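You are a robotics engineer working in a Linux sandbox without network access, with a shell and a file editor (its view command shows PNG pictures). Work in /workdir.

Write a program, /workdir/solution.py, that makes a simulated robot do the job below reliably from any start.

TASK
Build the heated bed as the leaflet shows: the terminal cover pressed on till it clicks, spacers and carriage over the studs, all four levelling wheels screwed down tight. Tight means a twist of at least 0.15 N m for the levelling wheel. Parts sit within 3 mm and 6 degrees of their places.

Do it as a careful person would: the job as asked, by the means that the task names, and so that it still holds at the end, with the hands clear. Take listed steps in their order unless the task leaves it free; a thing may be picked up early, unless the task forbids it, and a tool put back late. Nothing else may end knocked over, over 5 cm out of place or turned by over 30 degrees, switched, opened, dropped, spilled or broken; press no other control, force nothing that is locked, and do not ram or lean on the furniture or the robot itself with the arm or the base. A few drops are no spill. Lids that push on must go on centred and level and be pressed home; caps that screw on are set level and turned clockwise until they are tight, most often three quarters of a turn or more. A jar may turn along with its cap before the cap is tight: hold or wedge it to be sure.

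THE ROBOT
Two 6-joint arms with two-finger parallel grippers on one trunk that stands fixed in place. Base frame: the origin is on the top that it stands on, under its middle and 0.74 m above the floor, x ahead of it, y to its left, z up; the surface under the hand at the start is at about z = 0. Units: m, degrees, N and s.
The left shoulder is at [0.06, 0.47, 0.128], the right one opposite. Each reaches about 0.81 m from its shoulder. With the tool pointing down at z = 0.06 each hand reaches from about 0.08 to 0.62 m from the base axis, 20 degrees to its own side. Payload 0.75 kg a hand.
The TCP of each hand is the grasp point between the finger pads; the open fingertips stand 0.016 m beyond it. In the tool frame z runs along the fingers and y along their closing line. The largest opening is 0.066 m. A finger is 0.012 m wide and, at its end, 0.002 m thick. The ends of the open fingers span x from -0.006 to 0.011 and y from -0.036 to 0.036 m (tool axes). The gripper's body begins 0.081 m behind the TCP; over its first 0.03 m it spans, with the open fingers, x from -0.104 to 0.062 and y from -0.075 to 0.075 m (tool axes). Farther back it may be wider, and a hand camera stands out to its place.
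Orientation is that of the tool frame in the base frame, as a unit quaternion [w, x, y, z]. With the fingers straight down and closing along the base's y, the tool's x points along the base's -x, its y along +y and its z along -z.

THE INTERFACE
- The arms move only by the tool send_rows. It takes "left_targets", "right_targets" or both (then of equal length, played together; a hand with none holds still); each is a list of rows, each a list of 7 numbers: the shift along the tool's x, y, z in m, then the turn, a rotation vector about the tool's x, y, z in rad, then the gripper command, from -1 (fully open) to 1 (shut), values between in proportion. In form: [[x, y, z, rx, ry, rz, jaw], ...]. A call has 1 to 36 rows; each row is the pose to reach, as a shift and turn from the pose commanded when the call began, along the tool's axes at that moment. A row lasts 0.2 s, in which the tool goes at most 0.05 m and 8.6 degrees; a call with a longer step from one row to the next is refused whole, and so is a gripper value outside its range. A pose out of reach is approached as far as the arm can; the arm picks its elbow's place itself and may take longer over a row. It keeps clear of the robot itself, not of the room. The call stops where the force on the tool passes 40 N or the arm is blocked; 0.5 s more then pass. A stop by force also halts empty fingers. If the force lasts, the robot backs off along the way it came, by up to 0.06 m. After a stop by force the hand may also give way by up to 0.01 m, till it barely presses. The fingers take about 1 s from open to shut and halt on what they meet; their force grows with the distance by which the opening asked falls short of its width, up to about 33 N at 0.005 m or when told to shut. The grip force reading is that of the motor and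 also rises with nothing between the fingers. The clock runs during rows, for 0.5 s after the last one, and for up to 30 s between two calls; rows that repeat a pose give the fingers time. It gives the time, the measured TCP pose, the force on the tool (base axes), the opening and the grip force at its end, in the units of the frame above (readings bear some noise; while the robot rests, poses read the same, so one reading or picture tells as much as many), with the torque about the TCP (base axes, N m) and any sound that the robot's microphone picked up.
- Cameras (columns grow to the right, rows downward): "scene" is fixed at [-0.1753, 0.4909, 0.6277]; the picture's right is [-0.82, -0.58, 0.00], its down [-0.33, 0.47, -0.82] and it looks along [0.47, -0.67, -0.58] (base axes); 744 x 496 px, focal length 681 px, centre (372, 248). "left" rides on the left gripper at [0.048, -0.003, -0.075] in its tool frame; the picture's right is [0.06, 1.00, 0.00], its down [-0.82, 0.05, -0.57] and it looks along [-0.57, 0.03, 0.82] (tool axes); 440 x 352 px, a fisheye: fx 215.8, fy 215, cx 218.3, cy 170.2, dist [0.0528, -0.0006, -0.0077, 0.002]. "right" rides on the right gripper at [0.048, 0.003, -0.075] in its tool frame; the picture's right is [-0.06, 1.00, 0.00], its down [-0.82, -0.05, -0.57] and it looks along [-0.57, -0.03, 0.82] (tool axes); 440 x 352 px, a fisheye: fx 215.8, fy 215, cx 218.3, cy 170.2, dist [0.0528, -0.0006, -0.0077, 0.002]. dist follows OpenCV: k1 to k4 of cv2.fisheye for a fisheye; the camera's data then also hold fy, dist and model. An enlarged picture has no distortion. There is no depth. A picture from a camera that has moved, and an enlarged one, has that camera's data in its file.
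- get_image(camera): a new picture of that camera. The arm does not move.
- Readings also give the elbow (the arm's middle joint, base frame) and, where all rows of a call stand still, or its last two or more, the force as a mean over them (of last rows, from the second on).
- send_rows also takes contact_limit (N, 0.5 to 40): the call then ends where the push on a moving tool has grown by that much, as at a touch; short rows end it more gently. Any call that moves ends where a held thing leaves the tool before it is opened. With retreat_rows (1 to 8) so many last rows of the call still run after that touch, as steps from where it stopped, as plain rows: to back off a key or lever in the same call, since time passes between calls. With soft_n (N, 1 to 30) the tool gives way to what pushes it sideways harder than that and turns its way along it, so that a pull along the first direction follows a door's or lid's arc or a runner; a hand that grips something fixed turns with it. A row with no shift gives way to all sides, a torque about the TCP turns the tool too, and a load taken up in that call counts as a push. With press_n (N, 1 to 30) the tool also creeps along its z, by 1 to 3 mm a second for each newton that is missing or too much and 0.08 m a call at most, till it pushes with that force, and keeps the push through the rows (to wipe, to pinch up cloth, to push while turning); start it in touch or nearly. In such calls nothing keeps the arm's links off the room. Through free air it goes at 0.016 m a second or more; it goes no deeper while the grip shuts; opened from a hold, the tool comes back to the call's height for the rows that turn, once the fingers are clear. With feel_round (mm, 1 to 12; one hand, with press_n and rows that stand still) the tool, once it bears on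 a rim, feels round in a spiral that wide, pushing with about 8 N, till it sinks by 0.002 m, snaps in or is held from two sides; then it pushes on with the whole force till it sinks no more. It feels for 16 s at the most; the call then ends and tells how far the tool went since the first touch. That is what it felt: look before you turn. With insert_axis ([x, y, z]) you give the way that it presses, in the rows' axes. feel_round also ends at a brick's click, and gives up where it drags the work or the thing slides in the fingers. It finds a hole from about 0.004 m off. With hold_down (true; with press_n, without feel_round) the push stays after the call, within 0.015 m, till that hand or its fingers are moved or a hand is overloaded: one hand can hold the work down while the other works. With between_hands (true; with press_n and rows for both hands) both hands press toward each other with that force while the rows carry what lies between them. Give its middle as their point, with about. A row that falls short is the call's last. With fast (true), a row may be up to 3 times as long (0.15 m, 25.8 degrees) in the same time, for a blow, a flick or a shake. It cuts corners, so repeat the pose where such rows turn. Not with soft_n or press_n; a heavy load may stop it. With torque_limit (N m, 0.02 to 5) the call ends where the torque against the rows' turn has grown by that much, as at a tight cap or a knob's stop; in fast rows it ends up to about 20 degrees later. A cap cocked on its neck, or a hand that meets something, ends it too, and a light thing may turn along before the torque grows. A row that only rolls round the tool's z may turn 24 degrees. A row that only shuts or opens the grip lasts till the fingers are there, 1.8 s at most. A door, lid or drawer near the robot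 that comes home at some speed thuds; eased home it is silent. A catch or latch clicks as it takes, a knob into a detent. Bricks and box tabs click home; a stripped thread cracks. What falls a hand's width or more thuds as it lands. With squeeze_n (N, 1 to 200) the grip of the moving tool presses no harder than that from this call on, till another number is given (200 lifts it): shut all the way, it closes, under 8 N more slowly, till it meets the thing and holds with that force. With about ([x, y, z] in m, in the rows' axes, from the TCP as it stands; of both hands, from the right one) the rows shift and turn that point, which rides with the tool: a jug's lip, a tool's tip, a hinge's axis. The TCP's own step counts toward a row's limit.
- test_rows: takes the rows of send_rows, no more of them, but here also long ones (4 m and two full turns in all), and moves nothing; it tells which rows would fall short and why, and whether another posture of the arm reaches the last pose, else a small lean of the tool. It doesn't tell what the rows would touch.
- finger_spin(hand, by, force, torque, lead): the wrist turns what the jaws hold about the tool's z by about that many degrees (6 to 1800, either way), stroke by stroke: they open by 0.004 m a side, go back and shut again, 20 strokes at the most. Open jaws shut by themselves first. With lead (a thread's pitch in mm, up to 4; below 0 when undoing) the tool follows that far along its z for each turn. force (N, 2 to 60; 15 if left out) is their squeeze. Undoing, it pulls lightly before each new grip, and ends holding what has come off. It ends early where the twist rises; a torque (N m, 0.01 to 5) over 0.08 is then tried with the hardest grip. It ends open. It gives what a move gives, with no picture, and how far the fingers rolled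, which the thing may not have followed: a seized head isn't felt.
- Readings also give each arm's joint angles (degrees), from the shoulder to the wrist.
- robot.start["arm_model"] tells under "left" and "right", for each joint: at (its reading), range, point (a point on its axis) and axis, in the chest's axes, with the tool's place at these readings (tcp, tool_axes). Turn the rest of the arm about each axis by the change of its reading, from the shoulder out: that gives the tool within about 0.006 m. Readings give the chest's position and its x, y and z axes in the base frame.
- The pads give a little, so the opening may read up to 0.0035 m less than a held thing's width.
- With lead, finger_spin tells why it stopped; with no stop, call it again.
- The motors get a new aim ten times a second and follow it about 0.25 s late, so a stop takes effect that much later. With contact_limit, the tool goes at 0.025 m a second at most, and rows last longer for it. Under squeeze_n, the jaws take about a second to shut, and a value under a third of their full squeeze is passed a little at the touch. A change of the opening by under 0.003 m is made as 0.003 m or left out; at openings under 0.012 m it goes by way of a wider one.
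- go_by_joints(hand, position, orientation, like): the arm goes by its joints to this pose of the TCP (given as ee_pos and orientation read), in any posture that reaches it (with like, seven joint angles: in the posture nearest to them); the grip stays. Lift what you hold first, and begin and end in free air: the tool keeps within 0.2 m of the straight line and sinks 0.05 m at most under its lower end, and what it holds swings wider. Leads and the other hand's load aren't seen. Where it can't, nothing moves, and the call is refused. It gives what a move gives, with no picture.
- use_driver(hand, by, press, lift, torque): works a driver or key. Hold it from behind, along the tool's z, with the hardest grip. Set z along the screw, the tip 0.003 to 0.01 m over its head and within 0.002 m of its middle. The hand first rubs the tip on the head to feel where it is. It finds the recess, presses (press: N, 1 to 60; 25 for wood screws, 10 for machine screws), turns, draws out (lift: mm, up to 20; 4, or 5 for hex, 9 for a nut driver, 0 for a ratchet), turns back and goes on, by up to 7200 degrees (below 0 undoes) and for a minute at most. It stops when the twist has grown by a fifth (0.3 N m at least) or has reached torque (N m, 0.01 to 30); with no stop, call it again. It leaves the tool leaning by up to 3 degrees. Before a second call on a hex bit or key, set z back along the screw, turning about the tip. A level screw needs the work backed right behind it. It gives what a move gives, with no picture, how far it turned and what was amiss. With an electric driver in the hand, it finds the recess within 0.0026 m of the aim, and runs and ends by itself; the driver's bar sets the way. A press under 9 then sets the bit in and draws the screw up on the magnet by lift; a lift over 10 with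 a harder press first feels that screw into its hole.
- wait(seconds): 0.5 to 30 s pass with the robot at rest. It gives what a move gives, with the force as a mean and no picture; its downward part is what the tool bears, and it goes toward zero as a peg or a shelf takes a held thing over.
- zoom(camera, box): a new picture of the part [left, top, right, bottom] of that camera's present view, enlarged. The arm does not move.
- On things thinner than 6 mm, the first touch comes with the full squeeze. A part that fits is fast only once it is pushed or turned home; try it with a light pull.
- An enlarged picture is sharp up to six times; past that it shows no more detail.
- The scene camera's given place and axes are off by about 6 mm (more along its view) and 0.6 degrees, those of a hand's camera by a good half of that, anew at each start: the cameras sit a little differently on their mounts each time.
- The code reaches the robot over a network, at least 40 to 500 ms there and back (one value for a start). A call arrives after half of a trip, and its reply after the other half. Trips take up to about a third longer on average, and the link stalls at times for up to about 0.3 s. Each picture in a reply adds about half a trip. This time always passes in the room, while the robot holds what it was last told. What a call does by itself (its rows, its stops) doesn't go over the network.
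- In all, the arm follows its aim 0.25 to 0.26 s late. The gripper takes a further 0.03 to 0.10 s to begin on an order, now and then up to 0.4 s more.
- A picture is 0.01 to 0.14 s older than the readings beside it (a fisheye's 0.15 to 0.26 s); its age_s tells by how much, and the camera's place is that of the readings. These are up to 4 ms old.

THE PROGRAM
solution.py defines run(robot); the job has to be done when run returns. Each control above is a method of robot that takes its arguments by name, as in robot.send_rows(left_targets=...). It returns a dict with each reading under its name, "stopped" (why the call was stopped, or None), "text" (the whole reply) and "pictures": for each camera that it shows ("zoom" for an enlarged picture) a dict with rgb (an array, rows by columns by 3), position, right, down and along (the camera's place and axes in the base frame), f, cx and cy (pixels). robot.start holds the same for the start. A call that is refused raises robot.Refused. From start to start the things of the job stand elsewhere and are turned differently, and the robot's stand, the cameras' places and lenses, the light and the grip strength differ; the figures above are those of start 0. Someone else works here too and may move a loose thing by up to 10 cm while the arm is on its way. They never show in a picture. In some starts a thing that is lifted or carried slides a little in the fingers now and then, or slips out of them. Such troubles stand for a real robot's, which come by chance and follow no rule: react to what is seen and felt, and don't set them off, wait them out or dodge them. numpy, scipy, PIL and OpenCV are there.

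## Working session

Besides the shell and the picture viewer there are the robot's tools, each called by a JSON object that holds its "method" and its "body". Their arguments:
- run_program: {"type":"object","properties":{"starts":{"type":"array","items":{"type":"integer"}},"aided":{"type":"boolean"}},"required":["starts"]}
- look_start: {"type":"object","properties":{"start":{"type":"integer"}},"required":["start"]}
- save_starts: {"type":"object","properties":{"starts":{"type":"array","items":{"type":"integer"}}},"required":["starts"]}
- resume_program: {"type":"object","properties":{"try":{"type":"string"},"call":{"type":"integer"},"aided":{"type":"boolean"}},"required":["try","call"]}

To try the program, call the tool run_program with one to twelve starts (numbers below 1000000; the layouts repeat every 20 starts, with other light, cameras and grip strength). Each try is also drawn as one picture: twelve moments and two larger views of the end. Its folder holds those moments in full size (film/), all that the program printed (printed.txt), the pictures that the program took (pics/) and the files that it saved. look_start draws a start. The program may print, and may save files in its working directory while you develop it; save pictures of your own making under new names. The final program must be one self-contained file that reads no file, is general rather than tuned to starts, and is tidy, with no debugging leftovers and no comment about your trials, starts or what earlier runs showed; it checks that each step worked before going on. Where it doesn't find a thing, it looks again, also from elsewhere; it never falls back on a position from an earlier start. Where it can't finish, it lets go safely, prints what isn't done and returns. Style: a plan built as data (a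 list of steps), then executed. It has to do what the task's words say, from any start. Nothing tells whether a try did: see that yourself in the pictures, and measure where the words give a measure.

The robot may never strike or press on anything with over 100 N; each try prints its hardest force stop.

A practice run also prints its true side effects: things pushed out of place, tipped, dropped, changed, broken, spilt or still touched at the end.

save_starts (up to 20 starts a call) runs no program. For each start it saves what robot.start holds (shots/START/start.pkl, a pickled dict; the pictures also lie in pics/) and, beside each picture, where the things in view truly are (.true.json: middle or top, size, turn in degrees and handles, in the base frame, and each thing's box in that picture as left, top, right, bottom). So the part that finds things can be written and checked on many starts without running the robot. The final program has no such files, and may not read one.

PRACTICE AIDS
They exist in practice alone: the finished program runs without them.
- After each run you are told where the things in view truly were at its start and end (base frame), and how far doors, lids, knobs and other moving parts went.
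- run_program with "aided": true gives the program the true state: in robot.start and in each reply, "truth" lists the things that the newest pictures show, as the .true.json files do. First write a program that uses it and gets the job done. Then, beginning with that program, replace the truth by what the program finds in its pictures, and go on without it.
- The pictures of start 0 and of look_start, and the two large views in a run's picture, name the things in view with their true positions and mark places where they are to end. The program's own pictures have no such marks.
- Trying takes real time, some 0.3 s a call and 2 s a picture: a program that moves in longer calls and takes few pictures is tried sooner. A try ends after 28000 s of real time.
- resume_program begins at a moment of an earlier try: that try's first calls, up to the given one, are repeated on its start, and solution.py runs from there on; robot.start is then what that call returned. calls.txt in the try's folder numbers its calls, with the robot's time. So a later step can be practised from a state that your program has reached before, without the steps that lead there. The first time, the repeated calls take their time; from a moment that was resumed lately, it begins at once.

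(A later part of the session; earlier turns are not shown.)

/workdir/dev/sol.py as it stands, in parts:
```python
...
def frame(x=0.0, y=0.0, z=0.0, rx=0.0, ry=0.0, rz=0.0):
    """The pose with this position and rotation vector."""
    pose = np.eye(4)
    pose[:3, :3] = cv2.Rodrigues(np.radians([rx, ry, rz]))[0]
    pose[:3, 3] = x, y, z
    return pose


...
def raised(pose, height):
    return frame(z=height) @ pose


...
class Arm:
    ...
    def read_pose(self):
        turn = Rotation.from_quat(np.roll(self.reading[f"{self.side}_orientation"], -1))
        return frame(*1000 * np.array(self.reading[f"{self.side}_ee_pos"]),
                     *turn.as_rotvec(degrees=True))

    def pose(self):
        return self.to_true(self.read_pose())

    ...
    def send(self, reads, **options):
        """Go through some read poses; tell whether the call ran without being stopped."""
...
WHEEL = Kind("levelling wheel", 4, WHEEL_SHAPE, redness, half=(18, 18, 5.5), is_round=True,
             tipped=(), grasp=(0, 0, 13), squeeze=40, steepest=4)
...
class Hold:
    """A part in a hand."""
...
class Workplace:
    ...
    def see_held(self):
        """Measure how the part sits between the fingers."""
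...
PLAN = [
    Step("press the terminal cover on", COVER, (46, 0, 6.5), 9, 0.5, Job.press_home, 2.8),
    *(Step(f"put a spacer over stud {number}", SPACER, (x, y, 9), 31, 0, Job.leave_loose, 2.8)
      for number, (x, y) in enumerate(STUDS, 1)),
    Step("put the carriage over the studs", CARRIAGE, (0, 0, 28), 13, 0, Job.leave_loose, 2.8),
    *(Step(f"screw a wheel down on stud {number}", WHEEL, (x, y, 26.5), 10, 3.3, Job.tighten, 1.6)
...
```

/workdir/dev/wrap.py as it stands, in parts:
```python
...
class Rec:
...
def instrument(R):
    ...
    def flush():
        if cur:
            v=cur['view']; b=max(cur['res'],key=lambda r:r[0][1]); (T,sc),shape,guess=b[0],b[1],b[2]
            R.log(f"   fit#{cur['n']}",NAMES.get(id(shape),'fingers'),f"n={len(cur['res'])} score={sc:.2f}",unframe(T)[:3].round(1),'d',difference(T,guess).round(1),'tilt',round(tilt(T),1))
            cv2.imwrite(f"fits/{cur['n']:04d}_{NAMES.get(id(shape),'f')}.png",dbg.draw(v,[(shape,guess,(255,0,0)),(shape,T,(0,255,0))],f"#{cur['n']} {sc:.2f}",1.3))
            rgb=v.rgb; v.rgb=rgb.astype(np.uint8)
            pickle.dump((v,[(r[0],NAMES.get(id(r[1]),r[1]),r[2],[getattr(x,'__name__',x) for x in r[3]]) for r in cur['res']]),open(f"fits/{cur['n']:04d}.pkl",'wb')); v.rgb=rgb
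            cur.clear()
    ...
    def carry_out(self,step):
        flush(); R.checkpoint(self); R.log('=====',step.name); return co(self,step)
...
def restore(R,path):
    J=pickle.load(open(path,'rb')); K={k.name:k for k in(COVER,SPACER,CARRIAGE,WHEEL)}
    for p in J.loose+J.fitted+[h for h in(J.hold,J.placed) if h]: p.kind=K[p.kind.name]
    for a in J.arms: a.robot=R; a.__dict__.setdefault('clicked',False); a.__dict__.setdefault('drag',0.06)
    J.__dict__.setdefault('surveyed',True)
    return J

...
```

View /workdir/runs/027_start30/film.png

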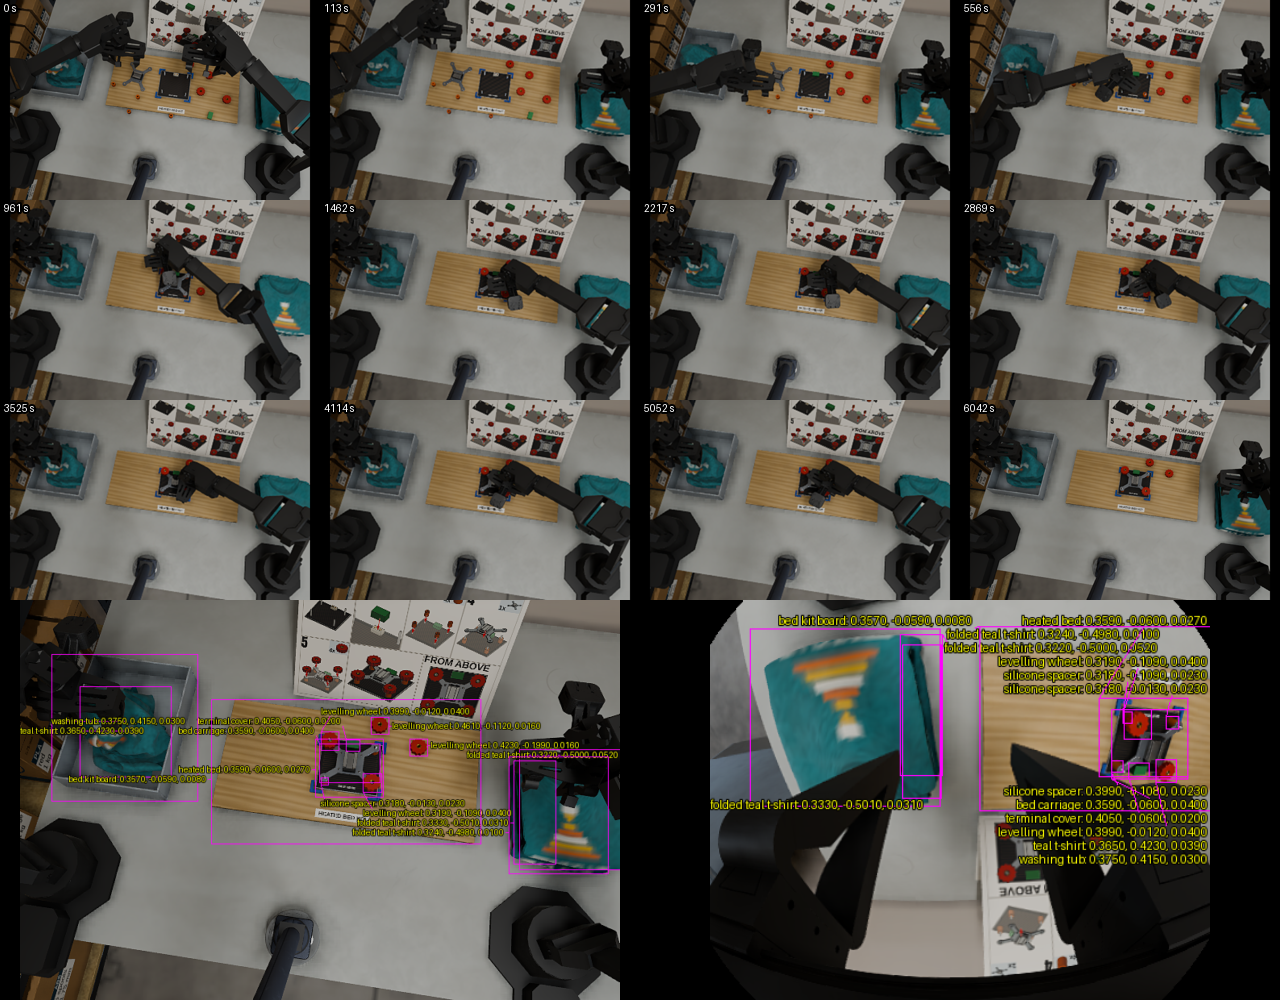

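```bash
cd /workdir && grep -n "heard" runs/027_start30/log.txt | cut -c1-260 | head -20; n=$(grep -n "===== screw a wheel down on stud 2" runs/027_start30/log.txt | cut -d: -f1); sed -n "$n,$((n+150))p" runs/027_start30/log.txt | sed 's/  */ /g' | cut -c1-170
```

```text
218:#142 t=266 send_rows R3 [403.1 -61.4  42.2] F [-3.7 -3.  20.3] Tz 0.03 gap 4.2 2.8 heard: snap
===== screw a wheel down on stud 2
> inspect levelling wheel
#658 t=1167 send_rows R14 [ 341.9 -180.1 86.9] F [ 4.2 4.4 -0.2] Tz -0.07 gap 66.1 0.1
#659 get_image camera=right
#660 zoom camera=right box=[168, 59, 280, 168]
 fit#660 wheel n=9 score=0.91 [ 337.9 -166.9 14.9] d [ 0.1 0.3 -1.7 0. -0.1 -12.2] tilt 0.1
 = plan right lean 0 cost 0.0 direct True closing [-1. -0.05 -0. ] 0.3s
> pick_up levelling wheel right 
#661 t=1170 send_rows R9 [ 342.9 -174.8 79.6] F [0.5 0.2 2.7] Tz -0.1 gap 50.2 0.0
#662 t=1172 send_rows R8 [ 338.7 -175.1 50.4] F [0.1 1.9 2.9] Tz 0.02 gap 50.2 0.0
 = settle 1 [-1. -1.3 0.8 0.3 -0.2 0.2]
#663 zoom camera=right box=[160, 78, 267, 181]
 fit#663 wheel n=2 score=0.92 [ 338.3 -167. 15.3] d [ 0.4 -0.1 0.4 0. -0. -0.2] tilt 0.1
#664 t=1175 send_rows R8 [ 339.9 -174.2 39.8] F [1.4 1. 2.5] Tz -0.07 gap 50.2 0.1
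 = settle 1 [-0.1 -0.3 -0.2 -0. -0.1 -0.1]
#665 t=1177 send_rows R5 [ 340.8 -173.7 27.5] F [0.2 0.2 2.1] Tz -0.06 gap 50.2 0.0
 = lower 0.1 F 2.1
#666 t=1178 send_rows R3 squeeze_n=40 [ 340.1 -174.4 27. ] F [-0.7 -0.2 0. ] Tz -0.04 gap 34.2 32.8
#667 t=1180 send_rows R4 [ 341.1 -173.8 50.2] F [ 0.1 0.4 -4.3] Tz -0.12 gap 34.2 32.4
#668 zoom camera=right box=[161, 93, 268, 197]
 fit#668 wheel n=1 score=0.90 [-0.4 0. 12.2] d [-0.6 0. -0.8 0.1 -0.1 -0.3] tilt 180.0
 = see_held [-0.4 0. 12.2] axis [-0. -0. -1.] gap 34.2
> line_up levelling wheel
#669 t=1184 send_rows R15 [ 321. -123.9 100.8] F [-1.2 -3.4 0.3] Tz -0.09 gap 34.2 32.9
** SAY INJECTED DROP at [ 318. -117. 102.]
#670 t=1185 send_rows R3 [ 321. -123.1 97.4] F [ 0.3 -0.7 2.1] Tz -0.06 gap 44.5 0.0
#671 t=1187 send_rows R3 [ 320.8 -123.1 97. ] F [-0.1 -1.6 1.3] Tz -0.07 gap 0.0 26.4
** SAY screw a wheel down on stud 2: slipped
#672 t=1188 send_rows R3 [ 320.2 -123.9 102.7] F [-1. -2.3 -3.7] Tz -0.04 gap 0.0 26.1
> let_go
#673 t=1189 send_rows R1 [ 320.5 -124.1 102.3] F [0.7 1.5 3.3] Tz -0.03 gap 0.0 25.7
#674 t=1190 send_rows R3 [ 320. -124.8 102. ] F [-1.8 -2.5 -2.3] Tz -0.05 gap 50.2 0.1
#675 t=1192 send_rows R6 [ 321.6 -123.8 138.5] F [ 0.7 0.6 -4. ] Tz -0.08 gap 50.2 0.0
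#676 t=1198 send_rows R21 [ 354.7 -137. 220.5] F [-6.6 -6.3 -3.7] Tz 0.13 gap 66.1 0.0
#677 t=1200 send_rows R10 [ 370.3 -142.9 250. ] F [-6.3 -7.3 -4.6] Tz 0.1 gap 66.1 0.1
#678 get_image camera=right
#679 t=1204 send_rows R12 [ 217.2 -142.5 246.8] F [4.4 7.3 2.8] Tz 0.09 gap 66.1 0.0
#680 get_image camera=right
 = survey ('wh', 358, -137) ('wh', 415, -198) ('wh', 454, -110)
#681 t=1208 send_rows R16 [ 281.3 -366.6 247.7] F [4.3 3.5 2.2] Tz -0.05 gap 66.1 0.0
#682 t=1212 send_rows L15 [374.3 135.3 251.2] F [-6.5 7.4 -5. ] Tz -0.14 gap 66.1 0.2
#683 get_image camera=left
#684 t=1215 send_rows L12 [217.8 130.7 248.7] F [ 3.4 -7.4 4. ] Tz -0.07 gap 66.1 0.1
#685 get_image camera=left
 = survey ('wh', 415, -198) ('wh', 454, -105) ('wh', 356, -135)
> inspect levelling wheel
#686 t=1219 send_rows L16 [281.8 359.1 251.4] F [ 3.6 -2.5 1.5] Tz 0.11 gap 66.1 0.0
#687 t=1223 send_rows R17 [ 361.1 -149.4 92.4] F [-2.8 -3.7 0.3] Tz -0.09 gap 66.1 0.0
#688 get_image camera=right
#689 zoom camera=right box=[170, 59, 278, 165]
 fit#689 wheel n=18 score=0.80 [ 357.3 -135.7 16.3] d [-1. -1. 2.1 6.8 -0.4 0.1] tilt 6.8
 = plan right lean -10 cost 1.0 direct True closing [-0.99 0.11 0.01] 0.2s
> pick_up levelling wheel right 
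#690 t=1228 send_rows R12 [ 358.6 -143.5 82. ] F [0.8 1.6 1.7] Tz -0.1 gap 50.2 0.1
#691 t=1230 send_rows R8 [ 357.4 -144.6 52.5] F [-0.4 0.7 1.9] Tz -0.1 gap 50.2 0.0
 = settle 1 [-0.5 0.1 -0.8 0. 0.2 0.1]
#692 zoom camera=right box=[157, 64, 266, 174]
 fit#692 wheel n=2 score=0.91 [ 357. -136.3 17.1] d [-0.3 -0.5 0.9 -0. 0.1 -0.1] tilt 6.8
#693 t=1232 send_rows R8 [ 357.9 -145.3 45.3] F [-0.6 1.1 2.7] Tz -0.08 gap 50.2 0.1
 = settle 1 [ 0.4 -0.1 1.1 0. 0.1 -0.1]
#694 t=1234 send_rows R6 [ 359.1 -145.1 28.4] F [-0.1 0.7 2.9] Tz -0.07 gap 50.2 0.0
 = lower 0.4 F 2.9
#695 t=1236 send_rows R3 squeeze_n=40 [ 359.8 -144.5 28.3] F [ 2.4 1.4 -0.2] Tz -0.02 gap 34.2 33.3
#696 t=1237 send_rows R4 [ 358.9 -145. 48.9] F [ 0. 0.7 -4.7] Tz 0.04 gap 34.2 33.3
#697 zoom camera=right box=[162, 93, 268, 196]
 fit#697 wheel n=1 score=0.90 [ 1.3 -0.1 12.9] d [ 1.1 -0.1 -0.5 0.4 0.3 4.7] tilt 176.6
 = see_held [ 1.3 -0.1 12.9] axis [-0.06 0. -1. ] gap 34.2
> line_up levelling wheel
#698 t=1242 send_rows R21 [ 315.3 -114.8 100.4] F [-5.3 -6.1 -1. ] Tz -0.06 gap 34.2 32.6
#699 t=1244 send_rows R3 [ 314.1 -112.7 96.1] F [-4.1 -7.2 -0.8] Tz -0.07 gap 34.2 32.8
#700 t=1246 send_rows R8 [ 312.1 -109.1 76.7] F [0.4 0.9 3.1] Tz -0.06 gap 34.2 33.5
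 = settle 1 [ 0.2 -0.3 0.1 -0.1 -0.4 -0.3]
#701 zoom camera=right box=[160, 91, 268, 194]
 fit#701 wheel n=1 score=0.90 [ 1.4 -0.1 12.9] d [ 0. 0. -0. 0.2 0.3 0.1] tilt 176.2
 = see_held [ 1.4 -0.1 12.9] axis [-0.07 0.01 -1. ] gap 34.2
#702 zoom camera=right box=[59, 0, 331, 153]
 fit#702 mat n=3 score=1.00 [351.9 -54.5 13.6] d [ 1.5 -0.7 0.6 0.1 -0. -0. ] tilt 0.1
#703 t=1249 send_rows R8 [ 313.7 -108.8 65.6] F [0.1 0.4 2.8] Tz 0.01 gap 34.2 32.8
#704 t=1251 send_rows R8 [ 313.1 -109.9 64.2] F [0.4 0.3 1.9] Tz -0.03 gap 34.2 32.8
 = settle 2 [-0.1 -0.3 -1.2 0.1 0. -0.2]
#705 zoom camera=right box=[160, 91, 268, 194]
 fit#705 wheel n=1 score=0.90 [ 1.4 -0.1 12.9] d [ 0. 0. 0. 0.2 -0.1 0.1] tilt 176.3
 = see_held [ 1.4 -0.1 12.9] axis [-0.06 0.01 -1. ] gap 34.2
#706 zoom camera=right box=[50, 0, 342, 161]
 fit#706 mat n=3 score=1.00 [351.9 -54.3 13.9] d [-0.1 0.2 0.9 0.2 0. 0. ] tilt 0.2
#707 t=1254 send_rows R4 [ 313.4 -109.9 54.1] F [-0.2 0.9 3. ] Tz -0.07 gap 34.2 33.2
 = lower 0.9 F 3.0
#708 t=1255 send_rows R1 [ 313.1 -110.2 52.6] F [-0.4 2. 3.4] Tz -0.05 gap 34.2 33.3
 = lower -0.4 F 3.4
> stroke
#709 t=1256 send_rows R2 [ 313.1 -110.2 52.6] F [1.4 2.7 5.5] Tz 0.12 gap 34.2 32.8
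#710 t=1257 send_rows R2 [ 312.8 -110.1 52.6] F [0. 2.3 5.3] Tz 0.1 gap 34.2 32.8
#711 t=1258 send_rows R2 [ 312.7 -110.1 52.6] F [-0.5 1.4 2.8] Tz 0.08 gap 34.2 32.7
#712 t=1259 send_rows R2 [ 312.7 -109.9 52.6] F [0.5 1.3 4. ] Tz 0.07 gap 34.2 33.1
#713 t=1260 send_rows R2 [ 312.8 -109.8 52.6] F [0.3 1.6 4. ] Tz 0.12 gap 34.2 33.0
#714 t=1261 send_rows R2 [ 312.9 -109.7 52.6] F [0.4 3. 3.7] Tz 0.11 gap 34.2 32.9
#715 t=1262 send_rows R2 [ 313.2 -109.7 52.6] F [-0.2 1.2 3.3] Tz 0.1 gap 34.2 32.8
#716 t=1263 send_rows R2 [ 313.4 -109.9 52.5] F [-1.3 -1.1 2.2] Tz 0.16 gap 34.2 32.9
#717 t=1264 send_rows R2 [ 313.8 -110.2 52.3] F [-1.8 -0.8 1.5] Tz 0.15 gap 34.2 32.8
#718 t=1266 send_rows R2 [ 313.9 -110.3 52.2] F [-0.7 -0.1 1.6] Tz 0.11 gap 34.2 32.6
#719 t=1267 send_rows R2 [ 314. -110.4 52.2] F [ 0.1 -0.7 1.7] Tz 0.1 gap 34.2 32.9
#720 t=1268 send_rows R2 [ 314.1 -110.6 52.1] F [-0.3 1.3 3.2] Tz 0.07 gap 34.2 32.8
#721 t=1269 send_rows R2 [ 314.7 -110.5 52.2] F [ 0.3 -0.3 2.9] Tz 0.11 gap 34.2 33.0
#722 t=1270 send_rows R2 [ 314.8 -111.3 51.9] F [0. 1.5 5.8] Tz 0.1 gap 34.2 33.1
#723 t=1271 send_rows R2 [ 314.6 -111.5 51.9] F [1.6 2.3 6.7] Tz 0.11 gap 34.2 33.0
#724 t=1272 send_rows R2 [ 314.3 -111.6 51.8] F [0.5 2.7 5.6] Tz 0.12 gap 34.2 33.0
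 = stroke 306 False
> let_go
#725 t=1274 send_rows R1 [ 314.3 -111.6 51.8] F [1.4 4.8 5.6] Tz -0.08 gap 34.2 33.1
#726 t=1275 send_rows R3 [ 314.1 -113.2 51.3] F [-1.4 -1.6 -1.8] Tz -0.04 gap 50.2 0.1
#727 t=1277 send_rows R6 [ 315.3 -111.9 86.4] F [ 0.2 0. -4.1] Tz -0.12 gap 50.2 0.1
#728 t=1280 send_rows R15 [ 315.9 -112.5 87.1] F [ 0.6 1.6 -0.1] Tz -0.12 gap 50.2 0.0
> take_again levelling wheel
#729 t=1283 send_rows R8 [ 314.7 -111.4 76.1] F [1. 1.1 1.5] Tz -0.04 gap 50.2 0.1
 = settle 1 [ 0.2 -1.1 0.5 0.2 -0.1 0.1]
#730 zoom camera=right box=[158, 70, 272, 183]
 fit#730 wheel n=2 score=0.87 [ 311.8 -103.8 40.3] d [ 0.4 -0.2 0.5 -0.4 0.1 -1.6] tilt 3.4
#731 t=1286 send_rows R8 [ 315.1 -110.4 66.1] F [0.4 0.4 1.9] Tz -0.05 gap 50.2 0.1
 = settle 1 [ 0.2 -0. -0.1 -0.1 -0.3 0. ]
#732 t=1287 send_rows R4 [ 315.4 -110.1 54.8] F [0.7 1.3 2.4] Tz 0.0 gap 50.2 0.0
 = lower -0.2 F 2.4
#733 t=1288 send_rows R3 squeeze_n=40 [ 314.9 -110.8 54.8] F [-3.3 -3.2 0.9] Tz -0.03 gap 34.2 33.2
#734 zoom camera=right box=[163, 93, 267, 195]
 fit#734 wheel n=1 score=0.88 [-0.5 -0. 15. ] d [ 0.2 -0. -0.2 -1.1 -1. 0.6] tilt 177.5
 = see_held [-0.5 -0. 15. ] axis [-0.01 0.04 -1. ] gap 34.2
> stroke
#735 t=1290 send_rows R2 [ 315. -110.6 54.5] F [0.3 0.2 3.5] Tz 0.1 gap 34.2 33.3
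#736 t=1291 send_rows R2 [ 315.3 -110.6 54.4] F [-1.1 -0.4 4.9] Tz 0.13 gap 34.2 33.0
#737 t=1292 send_rows R2 [ 315.3 -110.9 54.4] F [-0.1 1.4 4.2] Tz 0.1 gap 34.2 33.2
#738 t=1293 send_rows R2 [ 314.8 -111.1 54.4] F [-2. -1.5 5.2] Tz 0.1 gap 34.2 32.5
#739 t=1295 send_rows R2 [ 315. -111.1 54.3] F [-1.2 -1.5 5.1] Tz 0.13 gap 34.2 33.1
#740 t=1296 send_rows R2 [ 314.8 -111.5 54.2] F [1. 1.1 6.9] Tz 0.12 gap 34.2 33.0
#741 t=1297 send_rows R2 [ 314.5 -111.6 54.1] F [0.7 0.1 6. ] Tz 0.13 gap 34.2 32.8
#742 t=1298 send_rows R2 [ 314.4 -111.4 54. ] F [0. 0.5 6.6] Tz 0.16 gap 34.2 33.1
#743 t=1299 send_rows R2 [ 314.2 -111.3 53.9] F [0.3 1.6 7.2] Tz 0.14 gap 34.2 33.1
#744 t=1300 send_rows R2 [ 314.2 -111. 53.9] F [0.4 0.6 5.9] Tz 0.1 gap 34.2 33.0
#745 t=1301 send_rows R2 [ 313.8 -111. 54. ] F [-3.6 -3.5 3.5] Tz 0.13 gap 34.2 32.7
#746 t=1302 send_rows R2 [ 313.7 -110.3 54. ] F [-0.8 0.2 5.7] Tz 0.08 gap 34.2 33.3
#747 t=1304 send_rows R2 [ 313.4 -110.5 54. ] F [-1.7 -0.7 4. ] Tz 0.14 gap 34.2 32.9
#748 t=1305 send_rows R2 [ 313.2 -110.1 54.1] F [-1.8 -0.7 3.8] Tz 0.12 gap 34.2 32.8
#749 t=1306 send_rows R2 [ 313.5 -110.2 54.1] F [-2.5 -2. 2.8] Tz 0.09 gap 34.2 33.2
#750 t=1307 send_rows R2 [ 313.8 -110.2 54.1] F [-0.2 -0.6 5.3] Tz 0.07 gap 34.2 33.1
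 = stroke 306 False
> let_go
#751 t=1308 send_rows R1 [ 313.8 -110.2 54.1] F [-0.5 0.3 7. ] Tz 0.0 gap 34.2 33.3
#752 t=1309 send_rows R3 [ 313.6 -110.6 54. ] F [-0.5 -1.6 -1.1] Tz -0.1 gap 50.2 0.1
#753 t=1311 send_rows R6 [ 314.6 -110. 88.1] F [ 0.2 0.9 -4.2] Tz -0.1 gap 50.2 0.1
#754 t=1315 send_rows R15 [ 315.4 -110. 88.5] F [ 0.4 1.9 -0.8] Tz -0.08 gap 50.2 0.0
> take_again levelling wheel
#755 t=1317 send_rows R8 [ 313.7 -110.8 75.3] F [-0.5 1.2 2.2] Tz 0.01 gap 50.2 0.0
 = settle 1 [-0.1 0.1 0.2 0.2 0.1 -0.1]
```

```bash
cd /workdir && ls runs/027_start30/pics | sed -n 1,5p; ls runs/027_start30/pics | grep -E '^0?(66[038]|689|692|697|730|734)_' ; cat dev/sheet.py; ls runs/027_start30/fits | head -3
```

```text
000_left.json
000_left.png
000_right.json
000_right.png
000_scene.json
import sys; sys.path.insert(0,'/workdir/dev')
import cv2,dbg,numpy as np
fs=sys.argv[1:]
dbg.sheet([cv2.imread(f) for f in fs],cols=min(4,len(fs)) if len(fs)!=6 else 3)
0003.pkl
0003_f.png
0018.pkl
```

```bash
cd /workdir && ls runs/027_start30/pics | wc -l; ls runs/027_start30/fits | grep -E '^0(66[038]|689|692|697|730|734)'; ls runs/027_start30/pics | sed -n 100,110p; sed -n 1,80p dev/dbg.py
```

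```text
936
0660.pkl
0660_wheel.png
0663.pkl
0663_wheel.png
0668.pkl
0668_wheel.png
0689.pkl
0689_wheel.png
0692.pkl
0692_wheel.png
0697.pkl
0697_wheel.png
0730.pkl
0730_wheel.png
0734.pkl
0734_wheel.png
1201_zoom.png
1205_zoom.json
1205_zoom.png
121_zoom.json
121_zoom.png
1227_zoom.json
1227_zoom.png
1235_zoom.json
1235_zoom.png
1257_zoom.json
1257_zoom.png
import numpy as np, cv2, pickle, sys
sys.path.insert(0,'/workdir/dev')
import sol
from sol import *
np.set_printoptions(precision=2,suppress=True,linewidth=200)
def campose(p): return from_axes(np.array(p['position'])*1e3,[p['right'],p['down'],p['along']])
def toolpose(r,h):
    T=frame(*np.array(r[h+'_ee_pos'])*1e3); T[:3,:3]=Rotation.from_quat(r[h+'_orientation'],scalar_first=True).as_matrix(); return T
def draw(view,items,text='',gain=1.0):
    im=np.clip(view.rgb*gain,0,255).astype(np.uint8)[...,::-1].copy()
    e=cv2.Canny(view.hidden,50,100)>0; im[e]=(im[e]*.5+np.array([127,0,127])).astype(np.uint8)
    for shape,pose,col in items:
        try:
            for u in view.outline(shape,pose)[1]:
                x,y=int(round(u[0])),int(round(u[1]))
                if 0<=x<im.shape[1] and 0<=y<im.shape[0]: im[y,x]=col
        except Exception: pass
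    cv2.putText(im,text,(3,14),0,.45,(0,0,0),3); cv2.putText(im,text,(3,14),0,.45,(255,255,255),1)
    return im
def sheet(ims,cols=4,path='/tmp/a.png',size=440):
    out=[]
    for im in ims:
        t=np.zeros((440,440,3),np.uint8); t[:im.shape[0],:im.shape[1]]=im[:440,:440]; out.append(t if size==440 else cv2.resize(t,(size,size),interpolation=cv2.INTER_AREA))
    while len(out)%cols: out.append(out[0]*0)
    cv2.imwrite(path,np.vstack([np.hstack(out[i:i+cols]) for i in range(0,len(out),cols)]))
```

```bash
cd /workdir/runs/027_start30/pics && python3 /workdir/dev/sheet.py 660_zoom.png 668_zoom.png 689_zoom.png 697_zoom.png 730_zoom.png 734_zoom.png
```

```text
[ WARN:0@0.645] global loadsave.cpp:275 findDecoder imread_('660_zoom.png'): can't open/read file: check file path/integrity
[ WARN:0@0.646] global loadsave.cpp:275 findDecoder imread_('668_zoom.png'): can't open/read file: check file path/integrity
[ WARN:0@0.646] global loadsave.cpp:275 findDecoder imread_('689_zoom.png'): can't open/read file: check file path/integrity
[ WARN:0@0.646] global loadsave.cpp:275 findDecoder imread_('697_zoom.png'): can't open/read file: check file path/integrity
[ WARN:0@0.646] global loadsave.cpp:275 findDecoder imread_('730_zoom.png'): can't open/read file: check file path/integrity
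[ WARN:0@0.646] global loadsave.cpp:275 findDecoder imread_('734_zoom.png'): can't open/read file: check file path/integrity
Traceback (most recent call last):
  File "/workdir/dev/sheet.py", line 4, in <module>
    dbg.sheet([cv2.imread(f) for f in fs],cols=min(4,len(fs)) if len(fs)!=6 else 3)
    ~~~~~~~~~^^^^^^^^^^^^^^^^^^^^^^^^^^^^^^^^^^^^^^^^^^^^^^^^^^^^^^^^^^^^^^^^^^^^^^
  File "/workdir/dev/dbg.py", line 23, in sheet
    t=np.zeros((440,440,3),np.uint8); t[:im.shape[0],:im.shape[1]]=im[:440,:440]; out.append(t if size==440 else cv2.resize(t,(size,size),interpolation=cv2.INTER_AREA))
                                                                   ~~^^^^^^^^^^^
TypeError: 'NoneType' object is not subscriptable
```

View /tmp/a.png

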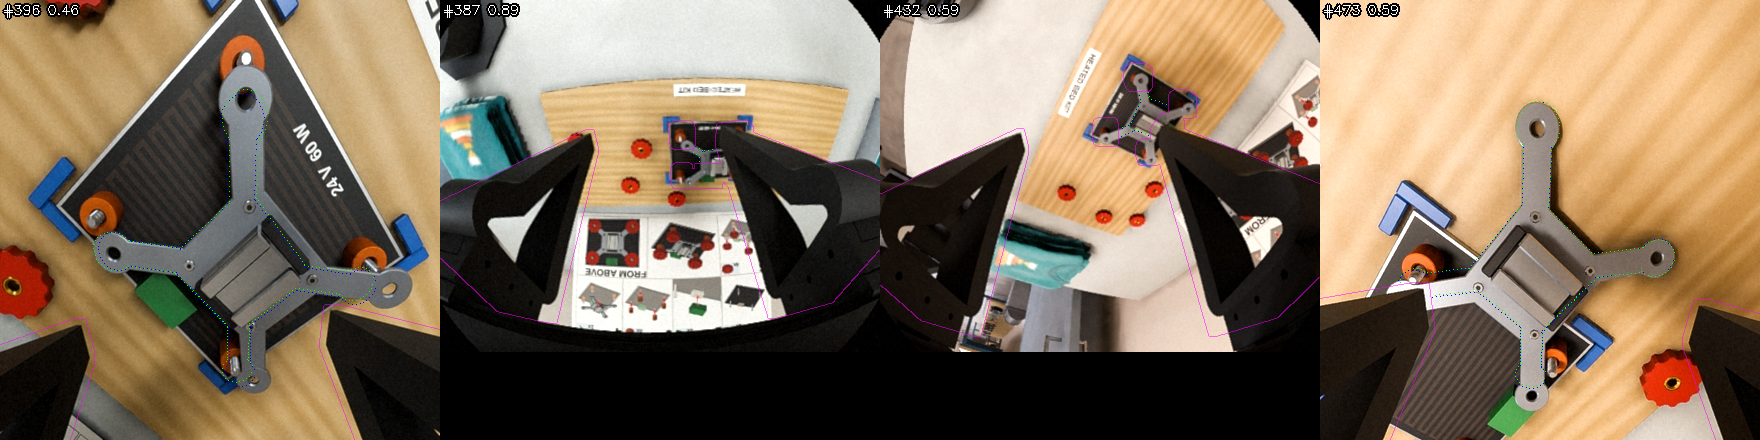

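```bash
cd /workdir/runs/027_start30/fits && python3 /workdir/dev/sheet.py 0660_wheel.png 0668_wheel.png 0689_wheel.png 0697_wheel.png 0730_wheel.png 0734_wheel.png
```

```text
(no output)
```

View /tmp/a.png

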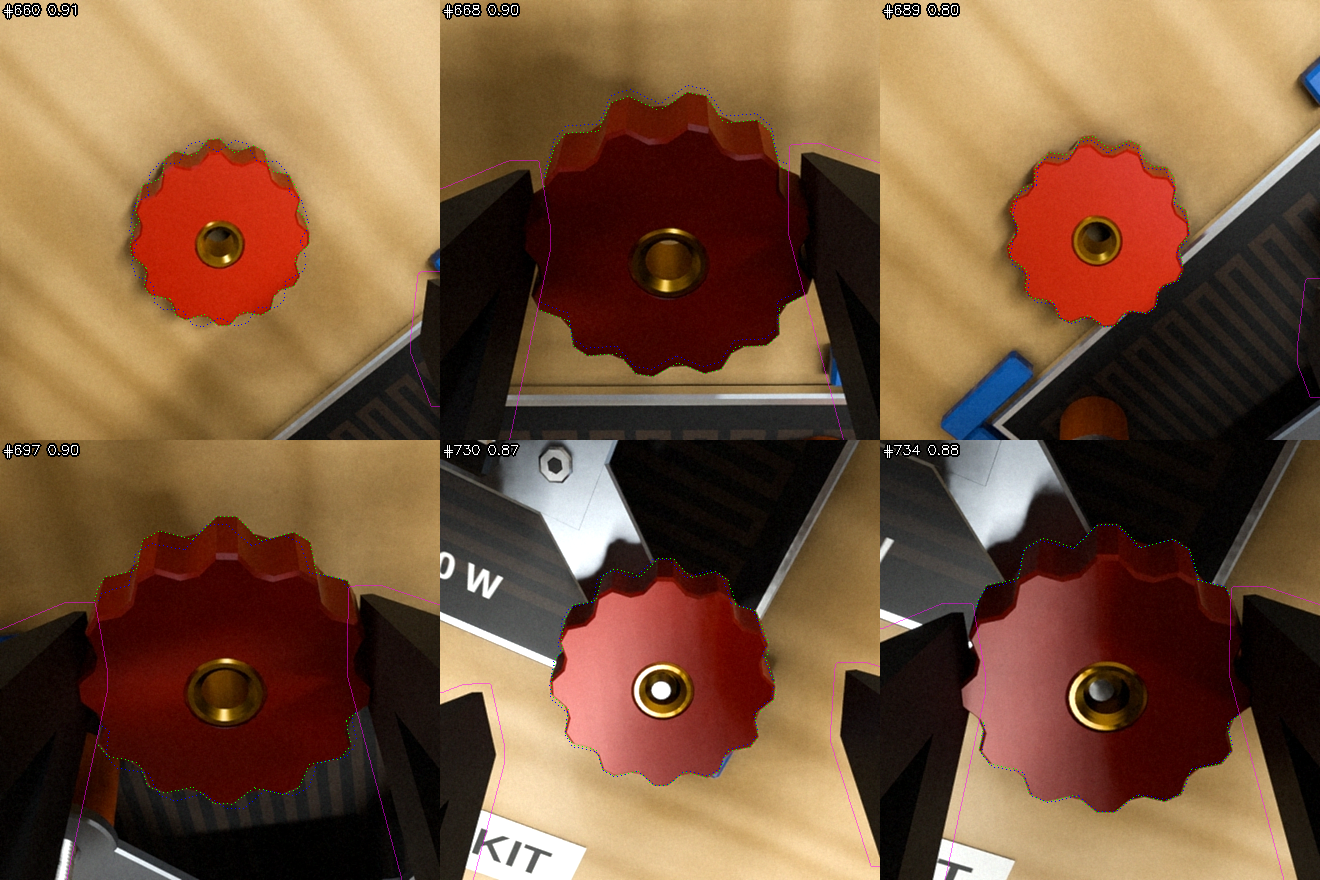

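```bash
cd /workdir && cat dev/wrap.py; ls runs/027_start30/ck | sort -n | tr '\n' ' '; for r in 022_start2 022_start5 022_start9 022_start11 024_start28 024_start33 024_start34 024_start35 024_start36 024_start39 026_start24 026_start27 027_start32; do echo -n "$r: "; sed -n '/===== screw/,$p' runs/$r/log.txt | awk '/=====/{if(n!="")printf "%s strokes %d | ", s, n; n=0; s=""} /= see_held/{if(n==0){a=$0}} /= lower/{if(n==0) l=$3} /> stroke/{if(n==0){gsub(/.*axis/,"",a); gsub(/gap.*/,"",a); gsub(/ +/," ",a); s="lower " l a}; n++} END{printf "%s strokes %d\n", s, n}'; done
```

```text
"""dev wrapper: logs calls, pictures and fits"""
import sys,pickle,time,numpy as np,cv2
sys.path.insert(0,'/workdir/dev')
import sol, dbg
from sol import *
class Rec:
    def __init__(s,robot):
        s._r=robot; s.start=robot.start; s.Refused=robot.Refused; s.n=0; s.f=open('log.txt','w'); s.truth=None; s.flush=lambda:None
    def log(s,*a): print(*a,file=s.f,flush=True)
    def checkpoint(s,J):
        for a in J.arms: a.robot=None
        os.makedirs('ck',exist_ok=True); pickle.dump(J,open(f'ck/{s.n}.pkl','wb')); s.log('checkpoint',s.n)
        for a in J.arms: a.robot=s
    def __getattr__(s,name):
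        fn=getattr(s._r,name)
        def g(**kw):
            s.flush(); r=fn(**kw); s.n+=1
            if 'truth' in r: s.truth=r['truth']
            o=' '.join(k[0].upper()+str(len(v)) if k.endswith('targets') else f'{k}={v}' for k,v in kw.items())
            h='left' if 'left_targets' in kw or kw.get('hand')=='left' else 'right'
            if h+'_ee_pos' in r and name not in('zoom','get_image'):
                extra=[l for l in r['text'].split('\n') if not l.startswith(('clock','left_','right_','chest','right joints','left joints'))]
                s.log(f"#{s.n} t={r['clock']:.0f}",name,o,(np.array(r[h+'_ee_pos'])*1e3).round(1),'F',np.array(r[h+'_wrist_force']),'Tz',r[h+'_torque'][2],'gap',round(r[h+'_finger_gap']*1e3,1),r[h+'_gripper_force'],*extra)
            else: s.log(f'#{s.n}',name,o)
            return r
        return g

import os,traceback,functools
NAMES={id(MAT):'mat',id(COVER_SHAPE):'cover',id(SPACER_SHAPE):'spacer',id(WHEEL_SHAPE):'wheel',id(CARRIAGE_SHAPE):'carriage'}
def instrument(R):
    os.makedirs('fits',exist_ok=True); real=sol.fit; cur={}
    def flush():
        if cur:
            v=cur['view']; b=max(cur['res'],key=lambda r:r[0][1]); (T,sc),shape,guess=b[0],b[1],b[2]
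            R.log(f"   fit#{cur['n']}",NAMES.get(id(shape),'fingers'),f"n={len(cur['res'])} score={sc:.2f}",unframe(T)[:3].round(1),'d',difference(T,guess).round(1),'tilt',round(tilt(T),1))
            cv2.imwrite(f"fits/{cur['n']:04d}_{NAMES.get(id(shape),'f')}.png",dbg.draw(v,[(shape,guess,(255,0,0)),(shape,T,(0,255,0))],f"#{cur['n']} {sc:.2f}",1.3))
            rgb=v.rgb; v.rgb=rgb.astype(np.uint8)
            pickle.dump((v,[(r[0],NAMES.get(id(r[1]),r[1]),r[2],[getattr(x,'__name__',x) for x in r[3]]) for r in cur['res']]),open(f"fits/{cur['n']:04d}.pkl",'wb')); v.rgb=rgb
            cur.clear()
    def fit(view,shape,guess,*a,**k):
        if cur and (cur['view'] is not view or len(cur['res'][0][1])!=len(shape)): flush()
        r=real(view,shape,guess,*a,**k)
        cur.setdefault('view',view); cur.setdefault('n',R.n); cur.setdefault('res',[]).append((r,shape,guess,a)); return r
    sol.fit=fit; R.flush=flush
    def trace(cls,name,show=None):
        f=getattr(cls,name)
        @functools.wraps(f)
        def g(self,*a,**k):
            if name not in('settle','lower','see_held','see_bed','survey','close_on','press'): flush(); R.log('>',name,*[getattr(getattr(x,'kind',x),'name',getattr(x,'side','')) for x in a if not isinstance(x,np.ndarray)])
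            n=R.n
            try: r=f(self,*a,**k)
            except Setback as e: flush(); raise
            flush()
            if show and (name!='survey' or R.n>n): R.log('  =',name,*show(self,r,a,R.n-n))
            return r
        setattr(cls,name,g)
    for n in('inspect','pick_up','set_down','line_up','see_bed','let_go','see_tipped_cover','tighten','press_home','close_on','take_again'): trace(Job,n)
    trace(Job,'stroke',lambda s,r,a,n:r)
    trace(Job,'see_held',lambda s,r,a,n:(s.hold.pose[:3,3].round(1),'axis',s.hold.pose[:3,2].round(2),'gap',round(s.hold.arm.gap(),1)))
    trace(Job,'see_seat',lambda s,r,a,n:(r[1] and round(r[1],1),))
    trace(Job,'calibrate',lambda s,r,a,n:(a[0].error,unframe(s.bed)))
    trace(Job,'survey',lambda s,r,a,n:[(p.kind.name.split()[-1][:2],*p.pose[:2,3].round().astype(int).tolist()) for p in s.loose] if n else '')
    trace(Arm,'settle',lambda s,r,a,n:(n,difference(s.pose(),a[0]).round(1)))
    trace(Arm,'lower',lambda s,r,a,n:(round(r,1),'F',s.force()))
    trace(Arm,'press',lambda s,r,a,n:(r,n))
    trace(Arm,'wiggle')
    pg=sol.plan_grip
    def plan_grip(*a):
        t=time.time(); r=pg(*a); R.log('  = plan',r[0].arm.side,'lean',r[0].lean,'cost',round(r[0].cost,1),'direct',r[1],'closing',(a[2].pose[:3,:3]@r[0].closing).round(2),f'{time.time()-t:.1f}s'); return r
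    sol.plan_grip=plan_grip
    co=Job.carry_out
    def carry_out(self,step):
        flush(); R.checkpoint(self); R.log('=====',step.name); return co(self,step)
    Job.carry_out=carry_out
    def pr(*a): flush(); R.log('** SAY',*a); print(*a)
    sol.print=pr

def main(robot,ck=None,first=0):
    R=Rec(robot); instrument(R)
    if ck:
        R.n=int(os.path.basename(ck)[:-4]); J=restore(R,'/workdir/runs/'+ck); sol.PLAN=PLAN[len(J.fitted):]; sol.Job=lambda r:(setattr(sol,'Job',Job),J)[1]
    try: sol.run(R)
    except Exception: R.flush(); R.log(traceback.format_exc()); print('CRASH',traceback.format_exc()[-600:])
    R.flush()

def restore(R,path):
    J=pickle.load(open(path,'rb')); K={k.name:k for k in(COVER,SPACER,CARRIAGE,WHEEL)}
    for p in J.loose+J.fitted+[h for h in(J.hold,J.placed) if h]: p.kind=K[p.kind.name]
    for a in J.arms: a.robot=R; a.__dict__.setdefault('clicked',False); a.__dict__.setdefault('drag',0.06)
    J.__dict__.setdefault('surveyed',True)
    return J

def inject(seed,which):
    """dev only: drop the part once on its way, for the steps named"""
    rng=np.random.default_rng(seed); lu=Job.line_up; done=set()
    def line_up(self,step,offset):
        key=[w for w in which if w in step.name and w not in done]
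        if key:
            done.add(key[0]); arm=self.hold.arm
            end=raised(self.hold.seated(self.bed),step.entry+35); e=arm.to_read(end)
            corners=[arm.aim,raised(arm.aim,max(0,TRAVEL_HEIGHT-arm.aim[2,3])),raised(e,max(0,TRAVEL_HEIGHT-e[2,3])),e]
            reads=[r for p in zip(corners,corners[1:]) for r in arm.line(*p)]
            n=int(rng.integers(1,len(reads)+1)); arm.run_through(reads[:n][:36])
            sol.print('INJECTED DROP at',arm.pose()[:3,3].round())
            arm.set_gap(self.hold.width+8); arm.set_gap(0); raise Setback('slipped')
        return lu(self,step,offset)
    Job.line_up=line_up
0.pkl 147.pkl 204.pkl 266.pkl 306.pkl 383.pkl 454.pkl 657.pkl 022_start2: lower 1.0 [-0. -0. -1.]  strokes 7 | lower 2.5 [-0.01 0.01 -1. ]  strokes 6 | lower 1.6 [ 0. -0.01 -1. ]  strokes 7 | lower 2.5 [-0.01 0. -1. ]  strokes 7
022_start5: lower 1.9 [-0.01 -0. -1. ]  strokes 7 | lower 1.9 [ 0. 0.01 -1. ]  strokes 6 | lower 2.2 [ 0. 0. -1.]  strokes 7 | lower 2.1 [-0. -0.01 -1. ]  strokes 7
022_start9: lower 2.0 [ 0.01 0. -1. ]  strokes 7 | lower 2.6 [-0. 0.01 -1. ]  strokes 6 | lower 2.4 [ 0.01 -0. -1. ]  strokes 7 | lower 2.5 [-0. -0. -1.]  strokes 7
022_start11: lower 2.5 [-0.01 0. -1. ]  strokes 9 | lower 2.5 [ 0.01 0.01 -1. ]  strokes 6 | lower 2.1 [-0.01 -0.01 -1. ]  strokes 7 | lower 2.2 [ 0. 0.01 -1. ]  strokes 7
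024_start28: lower 2.4 [-0. -0. -1.]  strokes 7 | lower 2.1 [ 0. 0.01 -1. ]  strokes 6 | lower 2.5 [ 0.01 -0. -1. ]  strokes 7 | lower 1.5 [-0. 0. -1.]  strokes 7
024_start33: lower 2.3 [-0.01 0. -1. ]  strokes 7 | lower 2.1 [-0. 0.01 -1. ]  strokes 6 | lower 2.1 [-0. -0. -1.]  strokes 7 | lower 2.1 [-0.01 -0. -1. ]  strokes 7
024_start34: lower 2.5 [-0.01 0. -1. ]  strokes 7 | lower 2.6 [-0. 0. -1.]  strokes 6 | lower 2.2 [-0. 0.01 -1. ]  strokes 7 | lower 2.2 [-0.01 0. -1. ]  strokes 7
024_start35: lower 1.8 [ 0.01 0. -1. ]  strokes 6 | lower -0.2 [-0. 0. -1.]  strokes 6 | lower 1.8 [ 0.01 0. -1. ]  strokes 7 | lower 2.1 [-0.01 0. -1. ]  strokes 7
024_start36: lower 2.1 [-0.01 -0.01 -1. ]  strokes 7 | lower 2.1 [ 0. 0. -1.]  strokes 6 | lower 2.1 [-0. 0.01 -1. ]  strokes 7 | lower 2.0 [-0.01 -0.01 -1. ]  strokes 7
024_start39: lower 2.2 [-0.01 -0. -1. ]  strokes 7 | lower 2.1 [ 0. 0.01 -1. ]  strokes 6 | lower 2.1 [-0. 0. -1.]  strokes 7 | lower 2.0 [ 0. -0. -1.]  strokes 7
026_start24: lower 1.9 [-0.01 -0. -1. ]  strokes 7 | lower 1.7 [-0. 0.01 -1. ]  strokes 6 | lower 1.7 [ 0. 0.01 -1. ]  strokes 7 | lower 1.4 [-0. 0. -1.]  strokes 7
026_start27: lower 2.2 [-0.01 -0. -1. ]  strokes 7 | lower 2.5 [ 0. 0. -1.]  strokes 6 | lower 1.5 [ 0. -0. -1.]  strokes 7 | lower 2.0 [-0. 0. -1.]  strokes 7
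027_start32: lower 1.8 [ 0.02 -0. -1. ]  strokes 7 | lower 1.5 [ 0. 0. -1.]  strokes 6 | lower 1.8 [-0. -0. -1.]  strokes 7 | lower 1.3 [-0. 0. -1.]  strokes 7
```

```bash
cd /workdir && sed -n 655,662p runs/027_start30/calls.txt | cut -c1-400; ls runs/; grep -n "truth" -r dev/*.py | head
```

```text
655 1162.2 s send_rows
656 1162.4 s zoom
657 1162.8 s zoom
658 1166.6 s send_rows
659 1166.8 s get_image
660 1167.1 s zoom
661 1170.2 s send_rows
662 1172.5 s send_rows
002_start3
003_start19
004_start19
004_start2
005_start19
005_start2
006_start1
006_start4
006_start7
007_start1
007_start4
007_start7
008_start0
008_start13
008_start14
008_start8
009_start0
009_start8
010_start1
010_start8
011_start0
012_start1
012_start2
012_start3
013_start3
014_start3
015_start3
016_start3
017_start0
017_start13
017_start8
018_start0
019_start0
020_start0
021_start1
021_start2
021_start5
021_start6
022_start11
022_start2
022_start5
022_start9
023_start23
024_start28
024_start33
024_start34
024_start35
024_start36
024_start39
025_start34
026_start24
026_start27
026_start30
026_start32
027_start30
027_start32
dev/wrap.py:8:        s._r=robot; s.start=robot.start; s.Refused=robot.Refused; s.n=0; s.f=open('log.txt','w'); s.truth=None; s.flush=lambda:None
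dev/wrap.py:18:            if 'truth' in r: s.truth=r['truth']
```

```bash
cd /workdir && cat > solution.py <<'EOF'
import sys; sys.path.insert(0,'/workdir/dev')
from wrap import *
def run(robot):
    R=Rec(robot); instrument(R); R.n=697
    J=restore(R,'/workdir/runs/027_start30/ck/657.pkl')
    for a in J.arms: a.reading=robot.start
    arm=J.arms[0]; arm.aim=arm.read_pose(); arm.opening=0
    J.arms[1].aim=J.arms[1].read_pose()
    print(arm.send([raised(arm.aim,-3)],contact_limit=0.5),arm.reading['stopped'])
    J.loose=[p for p in J.loose if p.pose[0,3]>400]
    J.hold=Hold(arm,WHEEL,frame(1.3,0,13,rx=180),36); J.see_held()
    print([t for t in (R.truth or []) if 'wheel' in str(t)])
    sol.ATTEMPTS=1
    print(J.carry_out(PLAN[7])); R.flush()
EOF
```

```text
(no output)
```

{"method": "resume_program", "body": {"try": "027_start30", "call": 697, "aided": true}}

```text
start 30: the program ran to its end; ended at 1811 s after 415 calls; force stops 0; side effects: none; picture: runs/028_start30/film.png
truly, at the start (base frame, m): silicone spacer middle [0.314, 0.192, 0.019], turned 171.0 degrees; silicone spacer middle [0.21, 0.108, 0.009], turned 159.0 degrees; silicone spacer middle [0.217, -0.063, 0.009], turned 128.0 degrees; silicone spacer middle [0.274, 0.082, 0.019], turned 12.0 degrees; bed carriage middle [0.367, 0.101, 0.019], turned -9.0 degrees; terminal cover middle [0.24, -0.218, 0.017], turned -11.0 degrees; levelling wheel middle [0.337, -0.171, 0.016], turned -16.0 degrees; levelling wheel middle [0.318, -0.28, 0.016], turned -67.0 degrees; levelling wheel middle [0.415, -0.2, 0.016], turned -44.0 degrees; levelling wheel middle [0.454, -0.113, 0.016], turned 132.0 degrees; heated bed middle [0.35, -0.06, 0.027], turned -90.0 degrees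; bed kit board middle [0.35, -0.06, 0.008], turned -90.0 degrees; heated bed leaflet middle [0.603, -0.128, 0.133], turned -92.0 degrees; teal t-shirt middle [0.365, 0.423, 0.039], its own corners (two of the hem, then the upper outer ends) [[0.361, 0.343, 0.006], [0.342, 0.419, 0.005], [0.464, 0.44, 0.005], [0.292, 0.363, 0.007]], the middle of its top edge [0.418, 0.514, 0.005], 17% lying open; washing tub middle [0.375, 0.415, 0.03], turned 0.0 degrees; folded teal t-shirt middle [0.322, -0.5, 0.052], turned -90.0 degrees
truly, at the end (base frame, m): silicone spacer middle [0.393, -0.107, 0.023], turned 26.0 degrees; silicone spacer middle [0.312, -0.013, 0.023], turned -51.0 degrees; silicone spacer middle [0.392, -0.012, 0.023], turned -175.0 degrees; silicone spacer middle [0.313, -0.108, 0.023], turned -165.0 degrees; bed carriage middle [0.353, -0.059, 0.04], turned -90.0 degrees; terminal cover middle [0.398, -0.059, 0.02], turned 90.0 degrees; levelling wheel middle [0.313, -0.109, 0.04], turned -116.0 degrees; levelling wheel middle [0.392, -0.012, 0.04], turned -148.0 degrees; levelling wheel middle [0.416, -0.2, 0.016], turned -44.0 degrees; levelling wheel middle [0.455, -0.113, 0.016], turned 132.0 degrees; heated bed middle [0.352, -0.06, 0.027], turned -90.0 degrees; bed kit board middle [0.352, -0.059, 0.008], turned -90.0 degrees; teal t-shirt middle [0.365, 0.423, 0.039], its own corners (two of the hem, then the upper outer ends) [[0.361, 0.343, 0.006], [0.342, 0.419, 0.005], [0.464, 0.44, 0.005], [0.292, 0.363, 0.007]], the middle of its top edge [0.418, 0.514, 0.005], 17% lying open; washing tub middle [0.375, 0.415, 0.03], turned 0.0 degrees; heated bed leaflet middle [0.603, -0.128, 0.133], turned -92.0 degrees; folded teal t-shirt middle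 [0.322, -0.5, 0.052], turned -90.0 degrees
False stopped in row 1 (right hand): the force on the tool changed by as much as was asked; the commanded pose now lies on the row's line, as far along as the tool got
[{'name': 'levelling wheel', 'centre': [0.359, -0.141, 0.039], 'size': [0.036, 0.036, 0.011], 'yaw': 53.0, 'tilt': 174, 'foot_top_z': [0.031, 0.048]}, {'name': 'levelling wheel', 'centre': [0.392, -0.011, 0.04], 'size': [0.036, 0.036, 0.011], 'yaw': -149.0, 'tilt': 0, 'foot_top_z': [0.035, 0.046]}, {'name': 'levelling wheel', 'centre': [0.416, -0.2, 0.016], 'size': [0.036, 0.036, 0.011], 'yaw': -44.0, 'tilt': 0, 'foot_top_z': [0.01, 0.021]}, {'name': 'levelling wheel', 'centre': [0.455, -0.113, 0.016], 'size': [0.036, 0.036, 0.011], 'yaw': 132.0, 'tilt': 0, 'foot_top_z': [0.01, 0.021]}]
screw a wheel down on stud 2: the wheel does not get tight
False
```

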